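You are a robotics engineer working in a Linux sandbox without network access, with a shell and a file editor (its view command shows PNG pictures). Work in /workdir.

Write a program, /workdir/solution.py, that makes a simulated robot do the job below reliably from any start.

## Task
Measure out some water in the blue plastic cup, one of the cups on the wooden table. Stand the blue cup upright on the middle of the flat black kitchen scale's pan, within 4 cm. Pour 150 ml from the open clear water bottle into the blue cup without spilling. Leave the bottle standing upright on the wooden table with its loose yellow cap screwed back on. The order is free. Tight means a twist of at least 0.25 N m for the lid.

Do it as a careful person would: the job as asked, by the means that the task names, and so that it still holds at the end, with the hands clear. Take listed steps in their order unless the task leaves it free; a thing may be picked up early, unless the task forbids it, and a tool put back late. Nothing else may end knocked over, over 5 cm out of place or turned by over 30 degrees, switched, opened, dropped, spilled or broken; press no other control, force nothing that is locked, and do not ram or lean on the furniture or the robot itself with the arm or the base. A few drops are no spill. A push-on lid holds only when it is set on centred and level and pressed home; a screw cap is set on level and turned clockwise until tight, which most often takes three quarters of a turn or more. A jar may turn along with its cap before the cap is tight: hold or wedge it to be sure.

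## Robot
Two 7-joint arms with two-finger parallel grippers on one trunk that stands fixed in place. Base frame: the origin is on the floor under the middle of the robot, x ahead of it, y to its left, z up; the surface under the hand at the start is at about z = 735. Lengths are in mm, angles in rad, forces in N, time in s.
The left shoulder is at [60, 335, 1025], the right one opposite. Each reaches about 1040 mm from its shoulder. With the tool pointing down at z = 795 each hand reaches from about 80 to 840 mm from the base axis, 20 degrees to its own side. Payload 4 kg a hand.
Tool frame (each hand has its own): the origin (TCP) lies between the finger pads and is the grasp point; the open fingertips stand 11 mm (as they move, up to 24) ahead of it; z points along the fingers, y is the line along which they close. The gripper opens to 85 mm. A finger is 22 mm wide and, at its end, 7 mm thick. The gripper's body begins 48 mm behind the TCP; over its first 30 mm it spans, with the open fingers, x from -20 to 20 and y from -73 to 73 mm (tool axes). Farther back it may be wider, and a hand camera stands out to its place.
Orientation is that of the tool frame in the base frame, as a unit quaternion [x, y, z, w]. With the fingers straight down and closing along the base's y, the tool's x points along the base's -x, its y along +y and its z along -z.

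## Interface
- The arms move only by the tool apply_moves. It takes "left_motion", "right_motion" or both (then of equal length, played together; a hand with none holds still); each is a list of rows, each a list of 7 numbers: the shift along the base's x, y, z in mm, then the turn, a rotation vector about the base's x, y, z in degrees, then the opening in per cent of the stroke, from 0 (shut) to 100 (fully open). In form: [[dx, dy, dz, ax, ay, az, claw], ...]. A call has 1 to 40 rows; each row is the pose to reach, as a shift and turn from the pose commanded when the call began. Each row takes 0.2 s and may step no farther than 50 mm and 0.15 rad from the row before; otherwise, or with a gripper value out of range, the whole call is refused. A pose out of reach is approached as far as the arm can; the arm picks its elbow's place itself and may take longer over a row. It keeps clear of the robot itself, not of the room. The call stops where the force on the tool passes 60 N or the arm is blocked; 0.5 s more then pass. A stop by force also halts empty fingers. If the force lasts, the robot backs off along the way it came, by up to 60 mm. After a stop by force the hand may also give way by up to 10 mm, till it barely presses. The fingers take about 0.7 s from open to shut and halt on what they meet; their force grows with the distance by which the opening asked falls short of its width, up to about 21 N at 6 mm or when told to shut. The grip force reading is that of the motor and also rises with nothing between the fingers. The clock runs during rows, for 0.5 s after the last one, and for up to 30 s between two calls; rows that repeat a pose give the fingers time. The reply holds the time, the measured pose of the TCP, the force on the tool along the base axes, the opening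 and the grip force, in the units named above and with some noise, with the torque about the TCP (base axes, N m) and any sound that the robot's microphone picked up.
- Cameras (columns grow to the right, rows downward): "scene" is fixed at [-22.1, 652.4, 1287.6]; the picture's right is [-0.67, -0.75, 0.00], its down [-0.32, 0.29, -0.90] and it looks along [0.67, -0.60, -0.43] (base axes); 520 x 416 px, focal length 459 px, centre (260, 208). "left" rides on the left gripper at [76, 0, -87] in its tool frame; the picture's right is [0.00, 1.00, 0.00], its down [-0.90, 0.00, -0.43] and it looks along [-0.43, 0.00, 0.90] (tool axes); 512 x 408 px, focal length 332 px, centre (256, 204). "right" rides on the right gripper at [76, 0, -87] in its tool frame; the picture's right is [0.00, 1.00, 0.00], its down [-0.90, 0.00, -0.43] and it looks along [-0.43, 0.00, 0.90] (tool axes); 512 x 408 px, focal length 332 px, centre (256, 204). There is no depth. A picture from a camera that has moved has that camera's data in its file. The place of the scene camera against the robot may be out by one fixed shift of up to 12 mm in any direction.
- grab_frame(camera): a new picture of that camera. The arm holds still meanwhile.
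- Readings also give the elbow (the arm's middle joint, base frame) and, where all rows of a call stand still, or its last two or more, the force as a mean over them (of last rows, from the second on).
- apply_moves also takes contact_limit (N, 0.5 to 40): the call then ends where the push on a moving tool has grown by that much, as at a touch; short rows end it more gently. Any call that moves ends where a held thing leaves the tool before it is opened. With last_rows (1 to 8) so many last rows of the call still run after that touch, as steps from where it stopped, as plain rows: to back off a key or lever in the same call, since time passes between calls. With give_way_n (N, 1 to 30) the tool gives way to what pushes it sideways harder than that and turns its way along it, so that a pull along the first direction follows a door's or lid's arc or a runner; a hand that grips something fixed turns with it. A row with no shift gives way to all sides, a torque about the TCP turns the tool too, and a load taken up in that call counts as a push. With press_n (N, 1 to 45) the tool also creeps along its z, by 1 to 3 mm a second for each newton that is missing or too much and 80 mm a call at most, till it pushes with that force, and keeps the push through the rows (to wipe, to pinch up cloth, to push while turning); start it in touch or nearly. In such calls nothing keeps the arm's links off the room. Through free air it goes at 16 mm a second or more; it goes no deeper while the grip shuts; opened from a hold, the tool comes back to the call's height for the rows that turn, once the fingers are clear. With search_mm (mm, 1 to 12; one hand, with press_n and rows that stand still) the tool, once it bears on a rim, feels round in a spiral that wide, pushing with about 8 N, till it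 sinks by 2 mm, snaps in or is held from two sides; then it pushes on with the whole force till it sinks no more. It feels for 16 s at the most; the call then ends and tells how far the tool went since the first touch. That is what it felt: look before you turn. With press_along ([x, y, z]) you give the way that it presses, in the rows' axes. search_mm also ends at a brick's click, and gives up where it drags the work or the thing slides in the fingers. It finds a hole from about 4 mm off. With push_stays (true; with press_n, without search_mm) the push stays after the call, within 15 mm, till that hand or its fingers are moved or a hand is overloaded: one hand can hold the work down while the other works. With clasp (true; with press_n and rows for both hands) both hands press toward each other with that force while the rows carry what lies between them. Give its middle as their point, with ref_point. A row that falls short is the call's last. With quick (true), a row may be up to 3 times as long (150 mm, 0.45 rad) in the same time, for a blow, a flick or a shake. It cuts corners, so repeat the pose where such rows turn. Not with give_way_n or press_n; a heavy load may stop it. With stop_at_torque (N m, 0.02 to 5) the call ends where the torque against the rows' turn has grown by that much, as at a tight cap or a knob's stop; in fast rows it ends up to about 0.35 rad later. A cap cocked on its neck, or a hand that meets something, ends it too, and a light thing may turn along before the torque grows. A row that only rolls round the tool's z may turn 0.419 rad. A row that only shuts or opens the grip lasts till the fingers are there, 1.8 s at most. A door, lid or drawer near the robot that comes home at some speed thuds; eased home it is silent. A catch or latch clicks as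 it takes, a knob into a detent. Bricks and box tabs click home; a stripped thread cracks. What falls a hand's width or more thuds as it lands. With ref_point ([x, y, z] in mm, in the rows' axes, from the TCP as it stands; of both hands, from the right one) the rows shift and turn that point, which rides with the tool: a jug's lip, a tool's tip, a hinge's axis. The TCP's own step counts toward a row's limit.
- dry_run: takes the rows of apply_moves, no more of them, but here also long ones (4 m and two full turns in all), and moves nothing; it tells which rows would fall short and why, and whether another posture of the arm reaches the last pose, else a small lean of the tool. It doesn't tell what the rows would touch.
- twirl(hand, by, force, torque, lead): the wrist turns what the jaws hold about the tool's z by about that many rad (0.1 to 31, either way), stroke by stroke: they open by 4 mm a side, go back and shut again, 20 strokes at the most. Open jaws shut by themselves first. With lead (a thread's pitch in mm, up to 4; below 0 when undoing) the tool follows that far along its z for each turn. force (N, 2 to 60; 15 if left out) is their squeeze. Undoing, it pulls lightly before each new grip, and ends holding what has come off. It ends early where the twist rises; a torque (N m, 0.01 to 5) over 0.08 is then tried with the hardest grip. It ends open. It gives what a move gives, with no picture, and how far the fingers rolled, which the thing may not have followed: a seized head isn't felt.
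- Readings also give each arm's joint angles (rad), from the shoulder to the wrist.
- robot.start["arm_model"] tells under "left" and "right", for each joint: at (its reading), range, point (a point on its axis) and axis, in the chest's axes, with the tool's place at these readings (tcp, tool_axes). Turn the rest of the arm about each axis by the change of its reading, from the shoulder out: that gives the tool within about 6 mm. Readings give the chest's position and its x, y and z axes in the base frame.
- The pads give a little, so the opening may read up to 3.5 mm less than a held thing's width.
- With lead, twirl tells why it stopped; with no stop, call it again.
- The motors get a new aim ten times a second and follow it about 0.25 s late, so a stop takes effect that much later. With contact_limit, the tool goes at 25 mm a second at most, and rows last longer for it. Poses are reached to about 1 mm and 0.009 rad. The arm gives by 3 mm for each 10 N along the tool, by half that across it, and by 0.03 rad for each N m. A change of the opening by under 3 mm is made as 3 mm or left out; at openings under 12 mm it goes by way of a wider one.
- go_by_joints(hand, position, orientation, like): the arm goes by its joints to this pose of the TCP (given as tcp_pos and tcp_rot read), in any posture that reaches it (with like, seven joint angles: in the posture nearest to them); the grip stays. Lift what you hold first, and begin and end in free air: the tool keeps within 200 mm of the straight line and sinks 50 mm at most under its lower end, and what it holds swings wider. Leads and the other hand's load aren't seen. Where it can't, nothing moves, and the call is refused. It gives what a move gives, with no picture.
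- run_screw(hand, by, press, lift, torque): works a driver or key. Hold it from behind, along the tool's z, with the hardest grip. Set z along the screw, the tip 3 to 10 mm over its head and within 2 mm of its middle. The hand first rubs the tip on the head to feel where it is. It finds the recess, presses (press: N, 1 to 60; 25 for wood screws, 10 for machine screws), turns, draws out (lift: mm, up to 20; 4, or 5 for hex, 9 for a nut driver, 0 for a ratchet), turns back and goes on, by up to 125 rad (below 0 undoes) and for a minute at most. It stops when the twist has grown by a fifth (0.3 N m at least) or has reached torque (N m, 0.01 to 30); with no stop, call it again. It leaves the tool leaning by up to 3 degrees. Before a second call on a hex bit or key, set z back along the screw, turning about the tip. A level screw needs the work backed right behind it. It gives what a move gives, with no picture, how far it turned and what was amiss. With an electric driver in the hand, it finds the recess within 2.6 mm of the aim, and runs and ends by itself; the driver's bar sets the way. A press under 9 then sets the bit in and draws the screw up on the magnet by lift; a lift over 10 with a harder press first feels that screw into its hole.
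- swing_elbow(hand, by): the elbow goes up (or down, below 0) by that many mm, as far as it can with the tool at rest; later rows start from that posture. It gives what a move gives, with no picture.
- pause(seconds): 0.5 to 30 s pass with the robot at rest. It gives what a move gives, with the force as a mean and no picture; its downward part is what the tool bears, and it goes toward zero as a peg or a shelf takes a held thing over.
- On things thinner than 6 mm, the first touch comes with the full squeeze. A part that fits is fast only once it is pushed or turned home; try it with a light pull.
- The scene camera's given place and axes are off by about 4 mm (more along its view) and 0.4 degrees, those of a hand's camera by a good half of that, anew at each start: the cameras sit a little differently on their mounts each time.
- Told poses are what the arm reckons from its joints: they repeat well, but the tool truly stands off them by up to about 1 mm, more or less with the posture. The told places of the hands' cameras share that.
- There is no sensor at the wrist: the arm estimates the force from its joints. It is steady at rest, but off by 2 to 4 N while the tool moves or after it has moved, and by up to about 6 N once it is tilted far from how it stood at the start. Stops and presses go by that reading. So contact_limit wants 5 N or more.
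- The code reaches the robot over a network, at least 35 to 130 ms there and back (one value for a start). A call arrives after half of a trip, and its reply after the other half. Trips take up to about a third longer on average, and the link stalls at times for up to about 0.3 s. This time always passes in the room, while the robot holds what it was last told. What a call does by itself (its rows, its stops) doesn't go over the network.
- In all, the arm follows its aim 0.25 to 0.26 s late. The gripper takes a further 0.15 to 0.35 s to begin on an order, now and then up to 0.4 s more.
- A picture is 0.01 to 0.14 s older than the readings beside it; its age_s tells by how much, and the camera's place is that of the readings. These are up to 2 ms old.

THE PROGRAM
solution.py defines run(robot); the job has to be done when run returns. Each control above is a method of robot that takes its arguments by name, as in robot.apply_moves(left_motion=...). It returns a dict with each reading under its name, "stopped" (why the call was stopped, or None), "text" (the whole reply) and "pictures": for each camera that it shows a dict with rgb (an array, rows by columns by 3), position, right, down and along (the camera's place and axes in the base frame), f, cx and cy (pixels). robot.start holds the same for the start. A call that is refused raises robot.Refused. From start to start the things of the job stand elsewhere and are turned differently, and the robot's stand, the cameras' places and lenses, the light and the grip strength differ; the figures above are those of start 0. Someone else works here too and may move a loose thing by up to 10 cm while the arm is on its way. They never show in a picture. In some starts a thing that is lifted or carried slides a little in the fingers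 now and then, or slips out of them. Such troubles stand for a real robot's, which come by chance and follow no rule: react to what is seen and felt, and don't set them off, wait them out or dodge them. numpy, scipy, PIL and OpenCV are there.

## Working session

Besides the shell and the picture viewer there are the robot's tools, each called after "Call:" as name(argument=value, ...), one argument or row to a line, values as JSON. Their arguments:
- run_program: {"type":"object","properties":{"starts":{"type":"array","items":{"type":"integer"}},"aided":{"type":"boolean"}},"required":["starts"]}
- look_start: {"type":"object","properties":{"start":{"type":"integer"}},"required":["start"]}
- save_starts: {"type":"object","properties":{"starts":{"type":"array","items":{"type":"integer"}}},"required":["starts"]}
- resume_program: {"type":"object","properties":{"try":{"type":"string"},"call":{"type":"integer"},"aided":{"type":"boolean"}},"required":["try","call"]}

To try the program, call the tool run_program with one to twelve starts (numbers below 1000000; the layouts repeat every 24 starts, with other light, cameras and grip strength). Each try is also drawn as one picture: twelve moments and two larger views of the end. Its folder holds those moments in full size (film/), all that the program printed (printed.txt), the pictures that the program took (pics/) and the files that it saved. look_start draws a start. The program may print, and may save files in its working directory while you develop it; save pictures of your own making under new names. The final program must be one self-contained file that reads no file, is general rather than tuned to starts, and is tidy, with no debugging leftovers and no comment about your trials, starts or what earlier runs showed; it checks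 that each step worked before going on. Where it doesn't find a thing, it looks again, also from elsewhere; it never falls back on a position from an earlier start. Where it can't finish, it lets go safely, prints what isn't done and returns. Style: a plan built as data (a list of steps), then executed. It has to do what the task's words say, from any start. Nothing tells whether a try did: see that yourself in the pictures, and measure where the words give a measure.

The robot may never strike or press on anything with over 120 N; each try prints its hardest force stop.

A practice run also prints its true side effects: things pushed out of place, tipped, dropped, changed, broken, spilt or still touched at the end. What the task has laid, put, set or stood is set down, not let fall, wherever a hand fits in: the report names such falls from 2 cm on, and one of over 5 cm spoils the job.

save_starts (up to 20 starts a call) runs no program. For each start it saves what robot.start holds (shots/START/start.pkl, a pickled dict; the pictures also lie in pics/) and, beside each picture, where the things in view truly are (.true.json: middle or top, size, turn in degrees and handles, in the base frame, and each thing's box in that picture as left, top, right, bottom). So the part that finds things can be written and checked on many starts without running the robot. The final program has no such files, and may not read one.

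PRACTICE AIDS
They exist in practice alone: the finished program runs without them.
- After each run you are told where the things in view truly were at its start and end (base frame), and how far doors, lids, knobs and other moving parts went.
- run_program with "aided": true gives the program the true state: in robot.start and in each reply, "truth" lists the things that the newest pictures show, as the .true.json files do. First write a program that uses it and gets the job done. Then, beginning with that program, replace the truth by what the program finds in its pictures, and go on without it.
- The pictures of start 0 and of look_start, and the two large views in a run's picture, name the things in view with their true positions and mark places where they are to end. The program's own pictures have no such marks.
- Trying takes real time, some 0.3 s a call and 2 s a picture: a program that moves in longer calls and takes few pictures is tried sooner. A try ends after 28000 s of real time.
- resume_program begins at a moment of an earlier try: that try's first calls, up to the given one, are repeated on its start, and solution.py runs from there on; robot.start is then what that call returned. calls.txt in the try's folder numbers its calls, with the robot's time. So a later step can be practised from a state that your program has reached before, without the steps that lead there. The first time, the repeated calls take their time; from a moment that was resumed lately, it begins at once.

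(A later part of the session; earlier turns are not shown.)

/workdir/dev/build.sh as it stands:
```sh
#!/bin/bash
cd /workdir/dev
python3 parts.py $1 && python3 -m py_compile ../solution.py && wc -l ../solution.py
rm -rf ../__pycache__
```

```bash
cd /workdir/dev; sed -n 420,870p p4_job.py
```

```text
            right.move(*pose, step=25)
    finally:
        job.bottle = right.pos[:2]


def pour_pose(cup, tilt):
    """The right hand's pose at a tilt: the lip low over the cup, the bottle clear of its rim."""
    ahead, across = level(POUR_HEADING), level(POUR_HEADING + 90)
    sine, cosine = np.sin(np.radians(tilt)), np.cos(np.radians(tilt))
    lip = np.interp(tilt, [0, DRY_TILT, 90], [-115, -20, -13])
    depths = np.linspace(0, BOTTLE_HEIGHT, 72)
    bulges = np.interp(depths, BOTTLE_DEPTHS, BOTTLE_RADII) - MOUTH_RADIUS
    floors = np.where(lip - depths * sine + bulges * cosine > -62, PAN + CUP_HEIGHT + 16, TABLE + BOTTLE_LIFT)
    lip_z = max((floors + depths * cosine + bulges * sine).max(), PAN + CUP_HEIGHT + 32)
    axis, side = sine * across + cosine * UP, cosine * across - sine * UP
    pos = (at(cup, lip_z) + lip * across - 7 * ahead
           - MOUTH_RADIUS * side - (BOTTLE_HEIGHT - GRIP_HEIGHT) * axis)
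    return pos, turn(ahead, -tilt) * aim(POUR_HEADING, BOTTLE_LEAN)


def tilt_through(job, tilts):
    job.tilt = tilts[-1]
    job.right.follow([pour_pose(job.cup, tilt) for tilt in tilts])


def tilt_to(job, tilt, step=3.0):
    rows = max(int(np.ceil(abs(tilt - job.tilt) / step)), 1)
    tilt_through(job, np.linspace(job.tilt, tilt, rows + 1)[1:])


def trickle(job):
    """Tilt the bottle by the display, ever more slowly, until the weight is about made up."""
    tilt_to(job, job.brink - 2)
    grams, flow, clock = job.empty_grams + job.poured, 0.0, job.link.readings["t"]
    period, running = 1.0, False
    while job.tilt < MOST_TILT:
        missing = job.empty_grams + WANTED_G - grams
        if missing <= flow * (period / 2 + 0.2) or (flow < 1.5 and missing <= DASH_G):
            return
        running |= flow > 1.5
        if not running and job.tilt < RUNNING_TILT:
            check_hold(job)
        wanted = np.clip(missing / 4, 4, 12)
        step = np.clip(0.08 * (wanted - flow) + flow * period / 22, -1.0, 1.0) if running else 2.0
        tilt_to(job, job.tilt + step)
        reading, now = weigh(job), job.link.readings["t"]
        if reading is None or not grams - 6 < reading < grams + 50:
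            return
        period = now - clock
        flow = max(reading - grams, 0) / period
        grams, clock = reading, now
    raise Trouble("the bottle has run dry", stand_bottle)


def add_water(job):
    """Pour what is missing: much as a stream, little as a short dash."""
    if WANTED_G - job.poured > DASH_G:
        try:
            trickle(job)
        finally:
            job.brink = job.tilt
            tilt_to(job, job.tilt - 12, step=6)
    else:
        job.brink += 0.5
        tilt_to(job, job.brink - 6)
        tilt_through(job, job.brink - np.array([3, 1, 0, 0, 0, 0, 4, 8]))
    before, job.poured = job.poured, settled_weight(job) - job.empty_grams
    if job.poured < before - 5:
        raise Trouble("the weight on the scale has dropped", pour)


def right_bottle(job):
    """Bring the bottle upright from the tilt that the hand has really reached."""
    job.tilt = np.degrees((job.right.rot * aim(POUR_HEADING, BOTTLE_LEAN).inv()).magnitude())
    tilt_to(job, 0.0)


def pour(job):
    if job.poured >= WANTED_G - SHORTFALL_G:
        return
    reset_left_arm(job, job.pan)
    carry_bottle(job, *pour_pose(job.cup, 0))
    job.tilt = 0.0
    job.left.travel(*job.watch_pose, job.posts(bottle=False), slack=20)
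    job.poured = settled_weight(job) - job.empty_grams
    check_cup(job)
    try:
        for _ in range(15):
            if job.poured >= WANTED_G - SHORTFALL_G:
                return
            check_hold(job)
            add_water(job)
        raise Trouble("the cup is still short of water")
    finally:
        right_bottle(job)


def capping_place(job):
    """Bare wood on which both hands have room to work on the bottle."""
    options = free_places(job, job.pan, job.other_cups + [job.cup, job.cap])
    return min(options, key=lambda option: option[0] + bottle_headings(job, option[1])[0][0])[1]


def stand_bottle(job):
    left, right = job.left, job.right
    place = capping_place(job)
    left.travel(*overlook(at(place, TABLE + RING_HEIGHT)), job.posts(), slack=60)
    offset, rot = bottle_stages(bottle_headings(job, place)[0][1])[-1]
    carry_bottle(job, at(place, BOTTLE_LIFT) + offset, rot)
    right.rest = at(place, 0) + offset, rot
    if not (right.set_down(offset[2], 12) and right.holds(BOTTLE_GAPS)):
        raise Trouble("the bottle did not come to stand on the table")
    right.grip(BOTTLE_GAPS[1] + 4)
    right.grip(0)
    right.rest = right.pose
    neck = find_neck(left.look(), place, 30)
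    if neck is not None:
        job.bottle = neck
    if not right.holds(BOTTLE_GAPS):
        raise Trouble("the fingers do not hold the bottle")


# ---------------------------------------------------------------- the cap

CAP_GAPS = (26.0, 37.0)
CAP_OPENING = 60.0
CAP_GRIP = 25.0
CAP_SIGHT = 87.0
SEATED_Z = TABLE + BOTTLE_HEIGHT + 19
HOLLOW = 0.33
# Where the hands face each other to pass the cap: TCP, turn and joint angles.
HANDOVER = np.array([420.0, -50.0, 1180.0])
GIVING = HANDOVER, aim(-90, 90), [0.46, 0.39, 0.35, 2.04, -1.76, 1.58, 2.4]
TAKING = HANDOVER - (0, 120, 0), aim(90, 90) * turn(UP, 90), [-1.2, 1.04, -1.52, 1.93, -0.66, 0.93, 0.28]


def sight_neck(job):
    """Find the held bottle's neck from opposite sides, which cancels the camera's own error."""
    left = job.left
    let_go_left(job)
    if not job.right.holds(BOTTLE_GAPS):
        raise Trouble("the bottle is not held", take_bottle)
    reset_left_arm(job, job.bottle)
    ahead = bearing("left", job.bottle)
    above = at(job.bottle, TABLE + RING_HEIGHT + CAP_SIGHT)
    left.travel(above, aim(ahead, 0), job.posts())
    sightings = []
    for swing in (-90, 0, 90):
        left.move(above, aim(ahead + swing, 0))
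        if swing:
            sightings.append(find_neck(left.look(), job.bottle, 30))
    if any(sighting is None for sighting in sightings):
        raise Trouble("the neck is not seen from above", take_bottle)
    job.bottle = np.mean(sightings, axis=0)
    job.camera_error = left.rot.inv().apply(at(sightings[1] - job.bottle, 0))


def cap_stages(heading, lean, foot):
    """The way in to a grip on the cap's sides."""
    rot = aim(heading, lean)
    grip = (foot + CAP_GRIP) * UP - 0.2 * lean * level(heading)
    return [(grip - back * rot.apply(UP), rot) for back in (135, 68, 30, 0)]


def cap_posts(job):
    """What the left hand keeps off near the cap. The unknown room beside the robot counts as a wall."""
    wall = max(SHOULDER["left"][1], job.cap[1] + 30)
    return job.posts() + job.right.posts() + [(x, wall + 150, LOOKOUT_Z - 30, 150) for x in range(400, 1001, 75)]


def plan_cap(job, xy, leans):
    """The lean and the stages that bring the left hand to a cap that lies here. It leans only if it must."""
    posts, options = cap_posts(job), []
    for lean in leans:
        for swing in range(-135, 136, 15):
            stages = cap_stages(bearing("left", xy) + swing, lean, job.ground(xy))
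            balls = hand_balls(*placed(stages, xy)[-1], CAP_OPENING)
            clutter = sum(not job.is_bare(ball) for ball in balls if ball[2] - ball[3] < TABLE + 40)
            cost = (hardship("left", placed(stages, xy), CAP_OPENING, posts) + 6 * clutter
                    + 0.8 * lean + abs(swing) * (0.02 + lean / 200))
            options.append((cost, lean, stages))
    options.sort(key=lambda option: option[0])
    return next((option for option in options[:6] if job.left.reaches(placed(option[2], xy))), options[0])[1:]


def tip_cap_over(job, cap):
    """Push a cap that stands on its edge over with the tips of the shut fingers."""
    left = job.left
    pos, rot = left.pose
    fingers = rot.apply(UP)
    push = np.copysign(1, level(cap.axis) @ fingers) * level(cap.axis)
    touch = at(cap.xy, job.ground(cap.xy) + 21 + 11 * np.hypot(*fingers[:2])) - 24 * fingers
    left.grip(0)
    left.move(touch - 32 * push + 25 * UP, step=25)
    left.play(route([left.pose, (touch - 32 * push, rot), (touch + 5 * push, rot)], step=8), contact_limit=8)
    left.move(pos, step=25)


def grip_loose_cap(job):
    """Shut the left fingers on the cap. Gives their lean and whether its open side is up."""
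    left = job.left
    let_go_left(job)
    reset_left_arm(job, job.cap)
    job.cap = seek(job, "cap", job.spot_cap, job.cap, TABLE).xy
    hollows = []

    def locate(near):
        view = left.look()
        cap = job.spot_cap(view, near)
        if cap is None or cap.axis is not None:
            return None
        hollows.append(hollowness(view, cap.xy, job.ground(cap.xy)))
        return cap.xy

    for _ in range(4):
        lean, stages = plan_cap(job, job.cap, (0, 35, 55))
        if min(room(*pose, CAP_OPENING, job.right.posts()) for pose in placed(stages, job.cap)) < 0:
            raise Trouble("the hand that holds the bottle is in the way", take_bottle)
        left.opening = CAP_OPENING
        left.travel(*placed(stages, job.cap)[0], cap_posts(job))
        cap = job.spot_cap(left.look(), job.cap, 25)
        if cap is not None and cap.axis is not None:
            tip_cap_over(job, cap)
            raise Trouble("it stood on its edge and had to be tipped over first")
        job.cap, arrived = close_in(left, stages, job.cap, locate)
        if arrived:
            break
    else:
        raise Trouble("the cap does not stay in one place")
    left.grip(0)
    left.rest = left.pose
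    if not left.holds(CAP_GAPS):
        raise Trouble("the fingers do not hold the cap")
    return lean, np.median(hollows[-3:]) > HOLLOW


def lay_cap(hand, poses, posts):
    """Lay the held cap down at the end of a way in, and draw the hand back."""
    hand.travel(*poses[0], posts)
    hand.follow(route(poses[:-1], step=25))
    hand.move(poses[-1][0] + 10 * UP, step=25)
    hand.set_down(poses[-1][0][2], 1)
    hand.grip(CAP_OPENING)
    hand.rest = None
    hand.follow(route([hand.pose, poses[0]], step=25))


def shift_cap(job, lean):
    """Draw the cap out of a tight corner and lay it where the hand can come from above."""
    left = job.left
    left.move(left.pos - 60 * left.rot.apply(UP) + 10 * UP, step=20)
    place = free_places(job, job.cap, job.posts() + job.right.posts())[0][1]
    lay_cap(left, placed(plan_cap(job, place, [lean])[1], place), cap_posts(job))
    job.cap = place


def pass_cap(job):
    """Hand the cap over with the hands face to face and their fingers crosswise."""
    left, right = job.left, job.right
    left.take_posture(*GIVING)
    left.move(*GIVING[:2])
    right.opening = CAP_OPENING
    right.take_posture(*TAKING)
    right.move(*TAKING[:2])
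    right.move(HANDOVER - (0, 2 * CAP_GRIP - CAP_HEIGHT, 0), TAKING[1], step=10)
    right.grip(0)
    taken = right.holds(CAP_GAPS)
    (left if taken else right).grip(CAP_OPENING)
    right.move(*TAKING[:2], step=15)
    left.take_posture(SIDE_STEP, aim(0, 20), POSTURES["left"][2])
    if not taken:
        raise Trouble("the right hand did not get hold of the cap")


def turn_cap_over(job):
    """Pass the cap to the right hand, which so comes to lay it down the other way up."""
    left, right = job.left, job.right
    left.move(at(left.pos, SEATED_Z + 60), step=25)
    let_go_right(job)
    right.travel(*RIGHT_PARK, job.posts(), slack=60)
    try:
        pass_cap(job)
        job.cap = free_places(job, job.cap, job.posts())[0][1]
        heading = bearing("right", job.cap)
        right.take_posture(at(job.cap, SEATED_Z + 60), aim(heading, 0),
                           [-np.radians(heading), 0.8, 0.0, 0.9, 0.0, 1.5, 0.0])
        lay_cap(right, placed(cap_stages(heading, 0, TABLE), job.cap), job.posts())
    finally:
        right.opening = FULL_OPENING
        right.move(at(right.pos, max(right.pos[2], SEATED_Z + 60)))
        right.take_posture(*POSTURES["right"])


def take_cap(job):
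    """Lift the cap from the table, or from the neck if it has not gone on properly."""
    left = job.left
    if not job.right.holds(BOTTLE_GAPS):
        raise Trouble("the bottle is not held", take_bottle)
    if job.cap_on_neck:
        job.link.call("twirl", hand="left", by=-12, force=15, lead=-THREAD_PITCH)
        job.cap_on_neck, left.opening = False, 0
    else:
        lean, upturned = grip_loose_cap(job)
        if lean:
            shift_cap(job, lean)
            raise Trouble("it lay in a tight corner and had to be shifted first")
        if upturned:
            turn_cap_over(job)
            raise Trouble("it lay upside down and had to be turned over first", take_bottle)
    if left.holds(CAP_GAPS):
        left.move(at(left.pos, SEATED_Z + 25), step=25)
    if not left.holds(CAP_GAPS):
        raise Trouble("the fingers do not hold the cap")


def seat_cap(job):
    left = job.left
    rot = aim(bearing("left", job.bottle) + 45, 0)
    # The camera's error has put the cap off the middle of the pads, along their width.
    place = at(job.bottle, 0) + rot.apply([0.8 * job.camera_error[0], 0, 0])
    left.follow(route([left.pose, (at(place, left.pos[2]), halfway(left.rot, rot)), (at(place, SEATED_Z + 18), rot)]))
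    left.move(at(place, SEATED_Z + 14), rot)
    if not (left.set_down(SEATED_Z, 12) and left.holds(CAP_GAPS)):
        raise Trouble("the cap did not meet the neck")
    if left.pos[2] > SEATED_Z + 1.5:
        left.play([left.pose] * 3, press_n=8, search_mm=5)


def tighten_cap(job):
    """Turn the cap until it is tight. A stop within half a turn means that it sits cocked."""
    job.cap_on_neck = True
    reply = job.link.call("twirl", hand="left", by=12, force=15, torque=CAP_TORQUE, lead=THREAD_PITCH)
    job.left.opening = CAP_OPENING
    reason = reply["stopped"] or ""
    slip = re.search(r"slip, at about ([\d.]+) N m", reason)
    if "rose to the torque" not in reason and not (slip and float(slip[1]) >= LEAST_TORQUE):
        raise Trouble("the cap did not come tight")
    if reply["fingers rolled"] < np.pi:
        raise Trouble("the cap has jammed before it was home")


# ---------------------------------------------------------------- letting go

def put_back(hand):
    """Set what a hand holds down at its resting pose."""
    pos, rot = hand.rest
    if apart(hand.pos, pos) > 5:
        hand.move(hand.pos + 25 * UP, step=20)
        hand.move(at(pos, hand.pos[2]), rot, step=20)
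    if hand.pos[2] > pos[2] + 3:
        hand.set_down(pos[2], 1)


def let_go_left(job):
    left = job.left
    if left.rest is not None and left.holds((CUP_GAPS[0], CAP_GAPS[1])):
        put_back(left)
    left.rest = None
    if left.opening < CUP_OPENING:
        left.grip(min(left.gap + 30, FULL_OPENING))
    if left.pos[2] < SEATED_Z + 50:
        left.move(at(left.pos - 40 * left.rot.apply(UP), SEATED_Z + 60), step=25, slack=80)


def let_go_right(job):
    right = job.right
    if right.rest is None:
        return
    if right.holds((MOUTH_RADIUS, BOTTLE_GAPS[1])):
        if apart(right.pos, right.rest[0]) > 5:
            right.move(right.pos + BOTTLE_LIFT * UP, step=15)
            carry_bottle(job, at(right.rest[0], right.pos[2]), right.rest[1], watchful=False)
        put_back(right)
    right.rest = None
    right.grip(FULL_OPENING)
    back = -at(right.rot.apply(UP), 0)
    right.follow(route([right.pose] + [(right.pos + away * back + up * UP, right.rot)
                                       for away, up in ((45, 14), (66, 60), (80, 190))], step=25), slack=60)


def clear_hands(job):
    let_go_left(job)
    let_go_right(job)
    job.right.travel(*RIGHT_PARK, job.posts(), slack=60)


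def check_result(job):
    top = TABLE + BOTTLE_HEIGHT + 3.5 - CAP_HEIGHT
    reset_left_arm(job, job.bottle)
    seek(job, "cap", lambda view, near, _: find_cap(view, near, 25, top), job.bottle, top)
    find_watch_pose(job)
    check_cup(job)
    job.poured = settled_weight(job) - job.empty_grams
    job.left.travel(*overlook(at(job.pan, PAN)), job.posts(), slack=60)
    print(f"The cap is on the bottle and the cup holds {job.poured} g of water.")
    if abs(job.poured - WANTED_G) > LEEWAY_G:
        print(f"Not done: measure out {WANTED_G} g of water")


# ---------------------------------------------------------------- the plan

Step = namedtuple("Step", "name action fallback")

PLAN = [
    Step("raise the hands", raise_hands, raise_hands),
    Step("find the things", survey, survey),
    Step("pick up the blue cup", take_cup, take_cup),
    Step("stand the cup on the scale", stand_cup, take_cup),
    Step("weigh the empty cup", weigh_empty_cup, take_cup),
    Step("pick up the bottle", take_bottle, take_bottle),
    Step("pour the water", pour, take_bottle),
    Step("stand the bottle on the table", stand_bottle, take_bottle),
    Step("sight the bottle's neck", sight_neck, sight_neck),
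    Step("pick up the cap", take_cap, take_cap),
    Step("set the cap on the bottle", seat_cap, sight_neck),
    Step("screw the cap tight", tighten_cap, take_cap),
    Step("take the hands away", clear_hands, clear_hands),
    Step("check the result", check_result, check_result),
]
MOST_SETBACKS = 7


def run(robot):
    job = Job(robot)
    actions = [step.action for step in PLAN]
    setbacks = [0] * len(PLAN)
    index = 0
    while index < len(PLAN):
        step = PLAN[index]
        try:
            step.action(job)
            index += 1
        except Trouble as trouble:
            print(f"Could not {step.name}: {trouble}")
            setbacks[index] += 1
            if setbacks[index] > MOST_SETBACKS:
                break
            index = actions.index(trouble.fallback or step.fallback)
    if index < len(PLAN):
        for release in (let_go_left, let_go_right):
            try:
                release(job)
            except Trouble as trouble:
                print(f"Could not let go: {trouble}")
        print("Not done: " + "; ".join(step.name for step in PLAN[index:]))
```

```bash
cd /workdir/dev; cat p2_see.py; cut -c1-160 p2_font.py; cat parts.py mkres.py mkx.py x9.py s3.sh
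```

```text
DIGIT_PITCH = 11.6
TEXT_SIZE = (56, 22)
MOST_GRAMS = 400


class View:
    """A hand camera's picture, with the means to look up places in it."""

    def __init__(self, picture, pos, rot, gap):
        self.rgb = np.asarray(picture["rgb"], np.float32)
        self.eye = np.asarray(picture["position"], float)
        self.axes = np.array([picture[key] for key in ("right", "down", "along")], float)
        self.focal = picture["f"]
        self.middle = np.array([picture["cx"], picture["cy"]]) - 0.5
        self.hand = pos, rot, gap

    def pixels(self, points):
        local = (points - self.eye) @ self.axes.T
        pixels = self.middle + self.focal * local[..., :2] / np.maximum(local[..., 2:], 1.0)
        return np.clip(pixels, -4000, 4000).astype(np.float32)

    def sample(self, image, points):
        """Values of an image at a 2-D array of places; zero outside the picture."""
        return cv2.remap(image, self.pixels(points), None, cv2.INTER_LINEAR)

    @cached_property
    def clear(self):
        """One wherever the hand's own fingers are not in the way."""
        pos, rot, gap = self.hand
        mask = np.ones(self.rgb.shape[:2], np.float32)
        inner = gap / 2 - 2
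        tip = np.interp(gap, [0, 50, 85], [26, 23, 14])
        for side in (-1, 1):
            for half, ys, zs in ((13, (inner, inner + 16), (-35, tip)),
                                 (21, (inner - 4, 76), (-60, tip - 42))):
                box = np.array([[x, side * y, z] for x in (-half, half) for y in ys for z in zs])
                hull = cv2.convexHull(self.pixels(pos + rot.apply(box)).astype(np.int32))
                cv2.fillConvexPoly(mask, hull, 0.0)
        return mask

    @cached_property
    def white(self):
        return self.rgb.min(axis=2)

    @cached_property
    def yellow(self):
        red, green, blue = np.moveaxis(self.rgb, 2, 0)
        return np.maximum(green - blue - 0.5 * np.abs(red - green), 0)

    @cached_property
    def tints(self):
        """Logarithms of red over green and of green over blue."""
        red, green, blue = np.moveaxis(np.log(cv2.GaussianBlur(self.rgb, (0, 0), 0.8) + 10), 2, 0)
        return red - green, green - blue

    @cached_property
    def yellow_tint(self):
        warm, golden = self.tints
        return golden - np.abs(warm)

    @cached_property
    def wood(self):
        """One wherever the picture has the colour of the table."""
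        warm, golden = self.tints
        rough = (warm > 0.08) & (warm < 0.45) & (golden > 0.2) & (golden < 0.7)
        if rough.sum() < 2000:
            return np.zeros_like(warm)
        like = ((np.abs(warm - np.median(warm[rough])) < 0.11)
                & (np.abs(golden - np.median(golden[rough])) < 0.17))
        return (like & (self.rgb[..., 0] > 60)) * self.clear


def grid(middle, z, half, step=1.0):
    """Places on a level square: rows run along x and columns along y."""
    ticks = np.arange(-half, half + step / 2, step)
    xs, ys = np.meshgrid(middle[0] + ticks, middle[1] + ticks, indexing="ij")
    return np.dstack([xs, ys, np.full_like(xs, z)])


def band(inner, outer):
    """Kernel that averages over a ring."""
    size = int(np.ceil(outer))
    distance = np.hypot(*np.mgrid[-size:size + 1, -size:size + 1])
    kernel = ((distance >= inner) & (distance <= outer)).astype(np.float32)
    return kernel / kernel.sum()


def peaks(score, places, least, spacing):
    """Places of the best scores, best first."""
    score, found = score.copy(), []
    while len(found) < 5 and score.max() > least:
        found.append(places[np.unravel_index(score.argmax(), score.shape)])
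        score[np.linalg.norm(places - found[-1], axis=-1) < spacing] = 0
    return found


def fit_ring(view, image, middle, radius, contrast):
    """Refine a bright level ring. Gives its middle, its radius and how much of it is borne out."""
    spokes = np.array([level(angle) for angle in range(0, 360, 5)])
    steps = np.arange(-8, 8.01, 0.25)
    design = np.column_stack([spokes[:, :2], np.ones(len(spokes))])
    for _ in range(2):
        places = middle + spokes[:, None] * (radius + steps)[None, :, None]
        profile = cv2.GaussianBlur(view.sample(image, places), (9, 1), 2.0)
        ridge = profile[:, 16:-16] - np.maximum(profile[:, :-32], profile[:, 32:])
        offset = steps[16:-16][ridge.argmax(axis=1)]
        in_view = view.sample(view.clear, places).min(axis=1) > 0.5
        seen = in_view & (ridge.max(axis=1) > contrast)
        weight = seen.astype(float)
        if seen.sum() < 12:
            return middle, radius, 0.0
        for _ in range(8):
            shift = np.linalg.lstsq(design * weight[:, None], offset * weight, rcond=None)[0]
            miss = np.abs(offset - design @ shift)
            weight = seen / np.sqrt(1 + (miss / 0.6) ** 2)
        middle, radius = middle + at(shift, 0), radius + shift[2]
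    return middle, radius, np.mean(seen & (miss < 1.3)) / np.clip(1.5 * in_view.mean(), 0.6, 1)


def find_rings(view, image, near, z, half, radius, contrast):
    """Middles of the bright level rings of one size at one height, clearest first."""
    places = grid(near, z, half + radius + 8)
    chart = cv2.GaussianBlur(view.sample(image, places), (0, 0), 0.7)
    disc = cv2.getStructuringElement(cv2.MORPH_ELLIPSE, (9, 9))
    ridge = np.clip(cv2.morphologyEx(chart, cv2.MORPH_TOPHAT, disc) / (3 * contrast), 0, 1)
    ridge *= view.sample(view.clear, places)
    on, inside, outside = (cv2.filter2D(ridge, -1, band(radius + a, radius + b))
                           for a, b in ((-1.3, 1.3), (-8, -4.5), (4.5, 8)))
    rings = []
    for guess in peaks(on - 0.5 * (inside + outside), places, 0.22, radius) + [at(near, z)]:
        middle, size, share = fit_ring(view, image, guess, radius, contrast)
        leeway = 1.2 + radius * (0.015 + 10 / np.linalg.norm(middle - view.eye))
        if share > 0.4 and abs(size - radius) < leeway and apart(middle, near) < half:
            rings.append((share, middle[:2]))
    return [middle for _, middle in sorted(rings, key=lambda ring: -ring[0])]


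def blueness(view, xy, foot):
    """How much bluer than its white rim a cup's outer wall is; zero where that is not shown."""
    spokes = np.array([level(angle) for angle in range(0, 360, 6)])
    heights = np.linspace(25, 100, 10)[:, None, None]
    radii = np.interp(heights, [0, CUP_HEIGHT], [CUP_FOOT_RADIUS, RIM_RADIUS]) - 2
    wall = at(xy, foot) + spokes * radii + UP * heights
    rim = at(xy, foot + RIM_HEIGHT) + spokes[None] * RIM_RADIUS
    sight = view.eye - wall
    at_rim = wall + sight * (foot + CUP_HEIGHT - wall[..., 2:]) / sight[..., 2:]
    shown = ((np.linalg.norm(at_rim[..., :2] - xy, axis=-1) > CUP_RADIUS + 4)
             & ((sight * spokes).sum(axis=-1) > 0.6 * np.linalg.norm(sight[..., :2], axis=-1))
             & (view.sample(view.clear, wall) > 0.9))
    if shown.sum() < 25:
        return 0.0
    golden = view.tints[1]
    return float(np.median(view.sample(golden, rim)) - np.percentile(view.sample(golden, wall)[shown], 30))


def find_cups(view, near, half, foot=TABLE):
    rims = find_rings(view, view.white, near, foot + RIM_HEIGHT, half, RIM_RADIUS, 7.0)
    return [Cup(xy, blueness(view, xy, foot)) for xy in rims]


def find_fallen_cup(view, near, half):
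    """The middle of the blue cup as it lies on its side, and the heading of its wider end."""
    places = grid(near, TABLE + LYING_HEIGHT, half + 80, 2.0)
    mask = cv2.morphologyEx((view.sample(view.tints[1], places) < -0.3).astype(np.uint8), cv2.MORPH_OPEN, np.ones((3, 3)))
    for outline in cv2.findContours(mask, cv2.RETR_EXTERNAL, cv2.CHAIN_APPROX_NONE)[0]:
        hull = cv2.convexHull(outline)
        points = places[cv2.fillConvexPoly(np.zeros_like(mask), hull, 1) > 0][:, :2]
        if not 7500 < 4 * len(points) < 11000 or cv2.contourArea(outline) < 0.85 * cv2.contourArea(hull):
            continue
        offsets = points - points.mean(axis=0)
        spreads, axes = np.linalg.eigh(np.cov(offsets.T))
        axis = -axes[:, 1] * np.sign(np.mean((offsets @ axes[:, 1]) ** 3))
        print(4*len(points), np.sqrt(spreads), np.mean((offsets @ axis) ** 3)/spreads[1]**1.5, cv2.contourArea(outline) / cv2.contourArea(hull))
        if np.abs(np.sqrt(spreads) - (23, 33)).max() < 4:
            return points.mean(axis=0) - 3 * axis, np.degrees(np.arctan2(axis[1], axis[0]))
    return None


def find_neck(view, near, half):
    """Where the open bottle stands, by the yellow ring on its neck."""
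    rings = find_rings(view, view.yellow, near, TABLE + RING_HEIGHT, half, RING_RADIUS, 7.0)
    return rings[0] if rings else None


def shows_collar(view, middles, frame):
    """Whether the near side of the neck's ring shows round one of these places, given from the TCP in a frame."""
    arcs = middles[:, None] + [(RING_RADIUS + 1) * level(angle) for angle in range(110, 251, 10)]
    below, on, above = (view.sample(view.yellow_tint, view.hand[0] + (arcs + up * UP) @ frame.as_matrix().T)
                        for up in (-10, -1, 7))
    return np.percentile(on - np.maximum(below, above), 20, axis=1).max() > 0.35


def match_cap(view, outline, foot):
    """Compare an outline's widths with those of the cap as it lies flat and as it stands on its edge."""
    headings = range(0, 180, 10)
    ways = np.array([level(heading)[:2] for heading in headings])
    spans = outline @ ways.T
    middle = (spans.max(axis=0) + spans.min(axis=0)) @ ways / len(ways)
    drift = ways @ (middle - view.eye[:2]) / (view.eye[2] - foot - CAP_HEIGHT / 2)
    along = np.minimum(np.abs(ways @ ways.T), 1)
    flat = 2 * CAP_RADIUS + CAP_HEIGHT * np.abs(drift)
    on_edge = 2 * CAP_RADIUS * np.sqrt(1 - along ** 2 + drift ** 2) + CAP_HEIGHT * along
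    misses = np.ptp(spans, axis=0) - np.vstack([flat, on_edge])
    misfits = 2 * misses.std(axis=1) + 0.5 * np.abs(misses.mean(axis=1))
    misfits[1:] += 2.5  # a flat cap is the likelier
    return misfits.min(), Cap(middle, [None, *headings][misfits.argmin()])


def find_cap(view, near, half, foot=TABLE):
    """The yellow cap, resting at this height."""
    pitch = 0.5 if half < 160 else 1.0
    places = grid(near, foot + CAP_HEIGHT / 2, half + 40, pitch)
    chart = view.sample(view.yellow_tint, places)
    clear = view.sample(view.clear, places)
    found = []
    for threshold in (0.2, 0.27, 0.34, 0.42, 0.55):
        mask = cv2.morphologyEx((chart > threshold).astype(np.uint8), cv2.MORPH_OPEN, np.ones((5, 5)))
        for outline in cv2.findContours(mask, cv2.RETR_EXTERNAL, cv2.CHAIN_APPROX_NONE)[0]:
            area, (columns, rows) = cv2.contourArea(outline), outline[:, 0].T
            if (300 < area * pitch ** 2 < 1600 and clear[rows, columns].min() > 0.5
                    and area > 0.9 * cv2.contourArea(cv2.convexHull(outline))):
                found.append(match_cap(view, places[rows, columns, :2], foot))
    found = [(misfit, cap) for misfit, cap in found if misfit < 8 and apart(cap.xy, near) < half]
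    return min(found, key=lambda match: match[0])[1] if found else None


def hollowness(view, xy, foot):
    """How much darker the cap's middle is than its edge, as it is when the open side is up."""
    spokes = np.array([level(angle) for angle in range(0, 360, 10)])
    places = at(xy, foot + CAP_HEIGHT) + spokes[:, None] * np.arange(0, 19, 0.5)[None, :, None]
    profile = view.sample(view.rgb, places)[..., 1]
    return 1 - np.percentile(profile[:, :20], 25) / np.median(profile[:, 24:].max(axis=1))


def standardised(rows):
    rows = rows - rows.mean(axis=-1, keepdims=True)
    return rows / (np.linalg.norm(rows, axis=-1, keepdims=True) + 1e-6)


@lru_cache(maxsize=None)
def text_templates():
    """The display for each weight, sharp and blurred, at two pixels to the millimetre."""
    lines = [line.split("|")[:-1] for line in FONT.strip("\n").split("\n")]
    glyphs = {char: np.array([[" .+#".index(dot) / 3 for dot in line[i]] for line in lines], np.float32)
              for i, char in enumerate("0123456789g")}
    width, height = 2 * TEXT_SIZE[0], 2 * TEXT_SIZE[1]
    templates = []
    for grams in range(MOST_GRAMS):
        digits = str(grams)
        zoom = 2 * (0.935 if len(digits) == 3 else 1.0)
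        left = -((len(digits) + 0.5) * DIGIT_PITCH + 12.7) / 2
        starts = [i * DIGIT_PITCH - 0.2 for i in range(len(digits))] + [(len(digits) + 0.5) * DIGIT_PITCH]
        text = np.zeros((height, width), np.float32)
        for char, start in zip(digits + "g", starts):
            warp = np.array([[zoom, 0, (left + start + 0.5) * zoom + width / 2 - 0.5],
                             [0, zoom, -9.5 * zoom + height / 2 - 0.5]])
            text += cv2.warpAffine(glyphs[char], warp, (width, height))
        templates.append([cv2.GaussianBlur(text, (0, 0), blur).ravel() for blur in (0.6, 1.6, 2.6)])
    return standardised(np.array(templates))


def read_panel(view, xy, heading):
    """Read the scale's display that lies about here, its text upright toward the heading."""
    width, height = 2 * TEXT_SIZE[0], 2 * TEXT_SIZE[1]
    across = (np.arange(width + 24) - (width + 23) / 2)[None, :, None] / 2
    down = (np.arange(height + 24) - (height + 23) / 2)[:, None, None] / 2
    green = view.sample(view.rgb, at(xy, PAN + 1) + across * level(heading - 90) - down * level(heading))[..., 1]
    ink = 1 - green / (cv2.morphologyEx(green, cv2.MORPH_CLOSE, np.ones((13, 13))) + 1)
    shifts = [(row, column) for row in range(-2, 3) for column in range(-2, 3)]
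    cuts = np.array([ink[12 + r:12 + r + height, 12 + c:12 + c + width].ravel() for r, c in shifts])
    templates = text_templates()
    match = (templates.reshape(-1, width * height) @ standardised(cuts).T).reshape(MOST_GRAMS, -1, len(shifts))
    grams, _, best = np.unravel_index(match.argmax(), match.shape)
    row, column = shifts[best]
    moved = (column * level(heading - 90) - row * level(heading))[:2] / 2
    return Panel(xy + moved, heading, int(grams), float(match.max()))


def find_panel(view, near, half):
    """The scale's display: a bright oblong of the right size that shows a weight."""
    places = grid(near, PAN + 1, half + 40)
    chart = view.sample(view.white, places)
    tried, best = [], None
    for threshold in range(70, 250, 12):
        for outline in cv2.findContours((chart > threshold).astype(np.uint8), cv2.RETR_LIST,
                                        cv2.CHAIN_APPROX_NONE)[0]:
            if not 130 < len(outline) < 260:
                continue
            outline = cv2.convexHull(outline)
            short, long = sorted(cv2.minAreaRect(outline)[1])
            if abs(long + 1 - PANEL_SIZE[0]) > 4 or abs(short + 1 - PANEL_SIZE[1]) > 3.5:
                continue
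            moments = cv2.moments(outline)
            xy = places[0, 0, :2] + np.array([moments["m01"], moments["m10"]]) / moments["m00"]
            if sum(apart(xy, other) < 5 for other in tried) >= 4:
                continue
            tried.append(xy)
            slant = np.degrees(np.arctan2(2 * moments["mu11"], moments["mu20"] - moments["mu02"])) / 2
            for heading in (-slant, 180 - slant):
                panel = read_panel(view, xy, heading)
                if panel.match > 0.75 and (best is None or panel.match > best.match):
                    best = panel
    return best


def pan_middle(panel):
    return panel.xy + turn(UP, panel.heading).apply(at(PANEL_TO_PAN, 0))[:2]


# ---------------------------------------------------------------- seeing

Cup = namedtuple("Cup", "xy blueness")
Cap = namedtuple("Cap", "xy axis")  # the axis has a heading only if the cap stands on its edge
Panel = namedtuple("Panel", "xy heading grams match")

# The scale's digits and its "g", one character to the millimetre.
FONT = """
    .++.    |    ..+     |   .+++.    |   ..++.    |      ...   |  ...+++++  |    .++.    | .++++++++  |   ..++.    |    .++.    |            |
  .#####+   |  .+###.    | .#######.  |  +######.  |     .###.  | .########  |  .######.  | #########+ | .+######.  |  +#####+.  |            |
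 .###..##+  | .#####.    | +##+++###  | +###++###. |     ####.  | +##+....   |  ###++###  | .++++.+##+ | +##+..###. | +###..##+  |            |
 +##   +##  | +#.+##.    | ##+   +##  | ##+   .##. |    +####.  | +##        | +##.  .+.  |       .##. | ##+   .##. | ###   .##. |            |
 ##+   .##. |    .##.    | ..    +##. |       .##. |   +#++##.  | +##        | ##+        |       ##+  | ##+   .##. | ##+    ##+ |   +##+..+#.|
.##.   .##. |    .##.    |       +##  |       +##  |  .##  ##.  | +##..+.    |.##.  .     |      +##   | +##.  +##  | ##.    ##+ |  ###+.+###+|
.##.    ##+ |    .##.    |      .##+  |     .+##.  |  +#.  ##.  | +#######.  |.##++###+   |     .##.   |  +##++##.  | ##+   .##+ | .##+   +##.|
.##.    ##+ |    .##.    |     +###   |    +####   | .#+   ##.  | +###++###. |.####++###  |     ###    |  +######   | +##+..###+ | +##    .##.|
.##.    ##+ |    .##.    |    +###.   |    .++##+  | ##.  .##.  |  ..   .##+ |.###.  +##. |    .##.    | .##...##+  | .########+ | +#+    .##.|
.##.   .##. |    .##.    |   +##+     |       .##. |+##.  +##+  |        +## |.##+    ##+ |    +##     | ##+   .##+ |   +++..##+ | +#+     ##.|
 ##+   .##. |    .##.    |  +##.      |        ##+ |+##########.|        +## | ##+    ##+ |   .##+     |.##.    ##+ |        ##. | +#+    .##.|
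 +#+   .##  |    .##.    | +##.       | +#.    ##+ |.+++++####+ | .+.    ##+ | +#+   .##+ |   .##.     |.##.    ##+ |  .    .##. | +##    +##.|
 .##. .##+  |    +##+    |.###.       | ###.  +##+ |      .##+  | +##. .+##. | .##.  +##. |   +##.     | ##+   +##. | +##. .###  | .##+  .###.|
  +######.  | +########+ |.#########. | .#######+  |      .##.  | .#######+  |  +######+  |   ###      | .###++##+  | .#######.  |  +##++####.|
   +###+    | +++++++++. |.++++++#++. |  .+####+   |       ++   |  .+####.   |   +####.   |   +#.      |  .+####+   |  .+###+.   |   .++. .##.|
            |            |            |            |            |            |            |            |            |            |         ##.|
            |            |            |            |            |            |            |            |            |            |   .    +## |
            |            |            |            |            |            |            |            |            |            |  +##...##+ |
            |            |            |            |            |            |            |            |            |            |   +#####+  |
            |            |            |            |            |            |            |            |            |            |     ..     |
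"""
def source(dev):
    s=''.join(open(f'/workdir/dev/{f}.py').read() for f in ('p1_base','p2_font','p2_see','p3_hand','p4_job'))
    def after(a,b):
        nonlocal s
        assert s.count(a)==1,a; s=s.replace(a,a+b)
    if dev:
        after('''        reading, now = weigh(job), job.link.readings["t"]\n''','''        print(f"      tilt {job.tilt:.1f} g {reading} flow {flow:.1f}")\n''')
        after('''    before, job.poured = job.poured, settled_weight(job) - job.empty_grams\n''','''    print(f"{job.poured} g of water are in the cup")\n''')
        after('''        step = PLAN[index]\n''','''        print("==", step.name)\n''')
        after('''    job.camera_error = left.rot.inv().apply(at(sightings[1] - job.bottle, 0))\n''','''    print("      neck", job.bottle, "camera", job.camera_error)\n''')
    return s
if __name__=='__main__':
    import sys
    dev=len(sys.argv)>1 and sys.argv[1]=='dev'
    open('/workdir/solution.py','w').write(source(dev)+(open('/workdir/dev/log.py').read() if dev else ''))
# mkres.py run bottle_x bottle_y : resume build starting at take_cap
from tv import *
import re
run=sys.argv[1]; L=layout(int(run.split('start')[1])); TM=grid((650,-100),TABLE,400,5.0); bare=np.zeros(TM.shape[:2],bool)
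for f in sorted(glob.glob(f'/workdir/runs/{run}/v*.pkl'))[:4]:
    v=vload(f); bare|=v.sample(v.wood,TM)>0.5
bare|=np.linalg.norm(TM[...,:2]-L['bottle'],axis=-1)<40
LAY=dict(pan=L['pan'].tolist(),reds=[r.tolist() for r in L['reds']],cap=L['cap'].tolist(),bottle=[float(sys.argv[2]),float(sys.argv[3])],bare=bare.astype(int).tolist())
import parts; s=parts.source(True)
assert s.count('    index = 0\n')==1
s=s.replace('    index = 0\n','    index = FIRST\n')+f'\nLAY={LAY}\n'+open('/workdir/dev/x2.py').read()+''.join(open(f'/workdir/dev/{x}').read() for x in sys.argv[4:])+open('/workdir/dev/log.py').read()
open('/workdir/solution.py','w').write(s)
import sys,parts
open('/workdir/solution.py','w').write(parts.source(False)+''.join(open(f'/workdir/dev/{x}').read() for x in sys.argv[1:])+open('/workdir/dev/log.py').read())
def run(robot):
    job=Job(robot); left=job.left
    raise_hands(job); survey(job); home=job.cup.copy(); rng=np.random.default_rng(int(home[0]))
    def truth():
        o=robot.r.grab_frame(camera='left')
        for t in o['truth']:
            if 'blue' in t['name']: return t['centre'],t.get('tilt')
        return None,None
    for k in range(7):
        try:
            take_cup(job)
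        except Trouble as e:
            _print('take failed',e); return
        (far, rot), (near, _), (down, _) = job.pan_stages
        height=left.pos[2]
        if apart(job.cup,job.pan)<170:
            left.move(at(home+left.pos[:2]-job.cup,height),step=25); job.cup=home
        place = at(job.pan, 0) - CUP_SWING * at(down, 0) / np.hypot(*down[:2])
        via = detour(job.cup, job.pan, job.posts(cup=False), CUP_RADIUS + 20)
        grip = (left.pos[:2] - job.cup + down[:2]) / 2
        poses=route([left.pose, (at(via + grip, height), halfway(left.rot, rot)), (at(place + down, height), rot)], step=25)
        rows=left.motion(poses)['left_motion']; cut=int(rng.integers(1,len(rows)-3))
        for r in rows[cut:]: r[6]=35
        job.link.call('apply_moves',left_motion=rows[:cut+4]); left.opening=30; left.rest=None
        job.cup=left.pos[:2]-down[:2]
        let_go_left(job); reset_left_arm(job,job.cup)
        c,t=truth(); _print(cut,len(rows),c and (np.array(c[:2])-job.pan).round(),c and c[2],t)
        if t is None or t>40: left.look(); return
python3 summ2.py "$@" | sed 's/STOP [0-9]* apply L stopped in row 3 (left hand): it sank and bears again, or is held from two sides; the comm//; s/the left tool went since the first touch//; s/; the commanded pose is now the[a-z ]*//g; s/STOP [0-9]* apply L stopped in row [0-9]* (left hand): the held thing left the tool//' | cut -c1-330
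```

```bash
cd /workdir/dev; cp p2_see.py p2_wip.txt; cp p1_base.py p1_wip.txt; cp p2_v4.txt p2_see.py; sed -i '/^LYING_HEIGHT, LYING_TILT/d' p1_base.py; cp p1_base.py p1_v4.txt; cp p3_hand.py p3_v4.txt; ./build.sh; grep -n "print(" ../solution.py; python3 -m pyflakes ../solution.py 2>&1 | head; cp ../solution.py final_v4.txt; ls ../runs | tail -5
```

```text
1445 ../solution.py
1395:    print(f"The cap is on the bottle and the cup holds {job.poured} g of water.")
1397:        print(f"Not done: measure out {WANTED_G} g of water")
1434:            print(f"Could not {step.name}: {trouble}")
1444:                print(f"Could not let go: {trouble}")
1445:        print("Not done: " + "; ".join(step.name for step in PLAN[index:]))
python3.13: No module named pyflakes
031_start95
032_start0
032_start1
032_start19
032_start2
```

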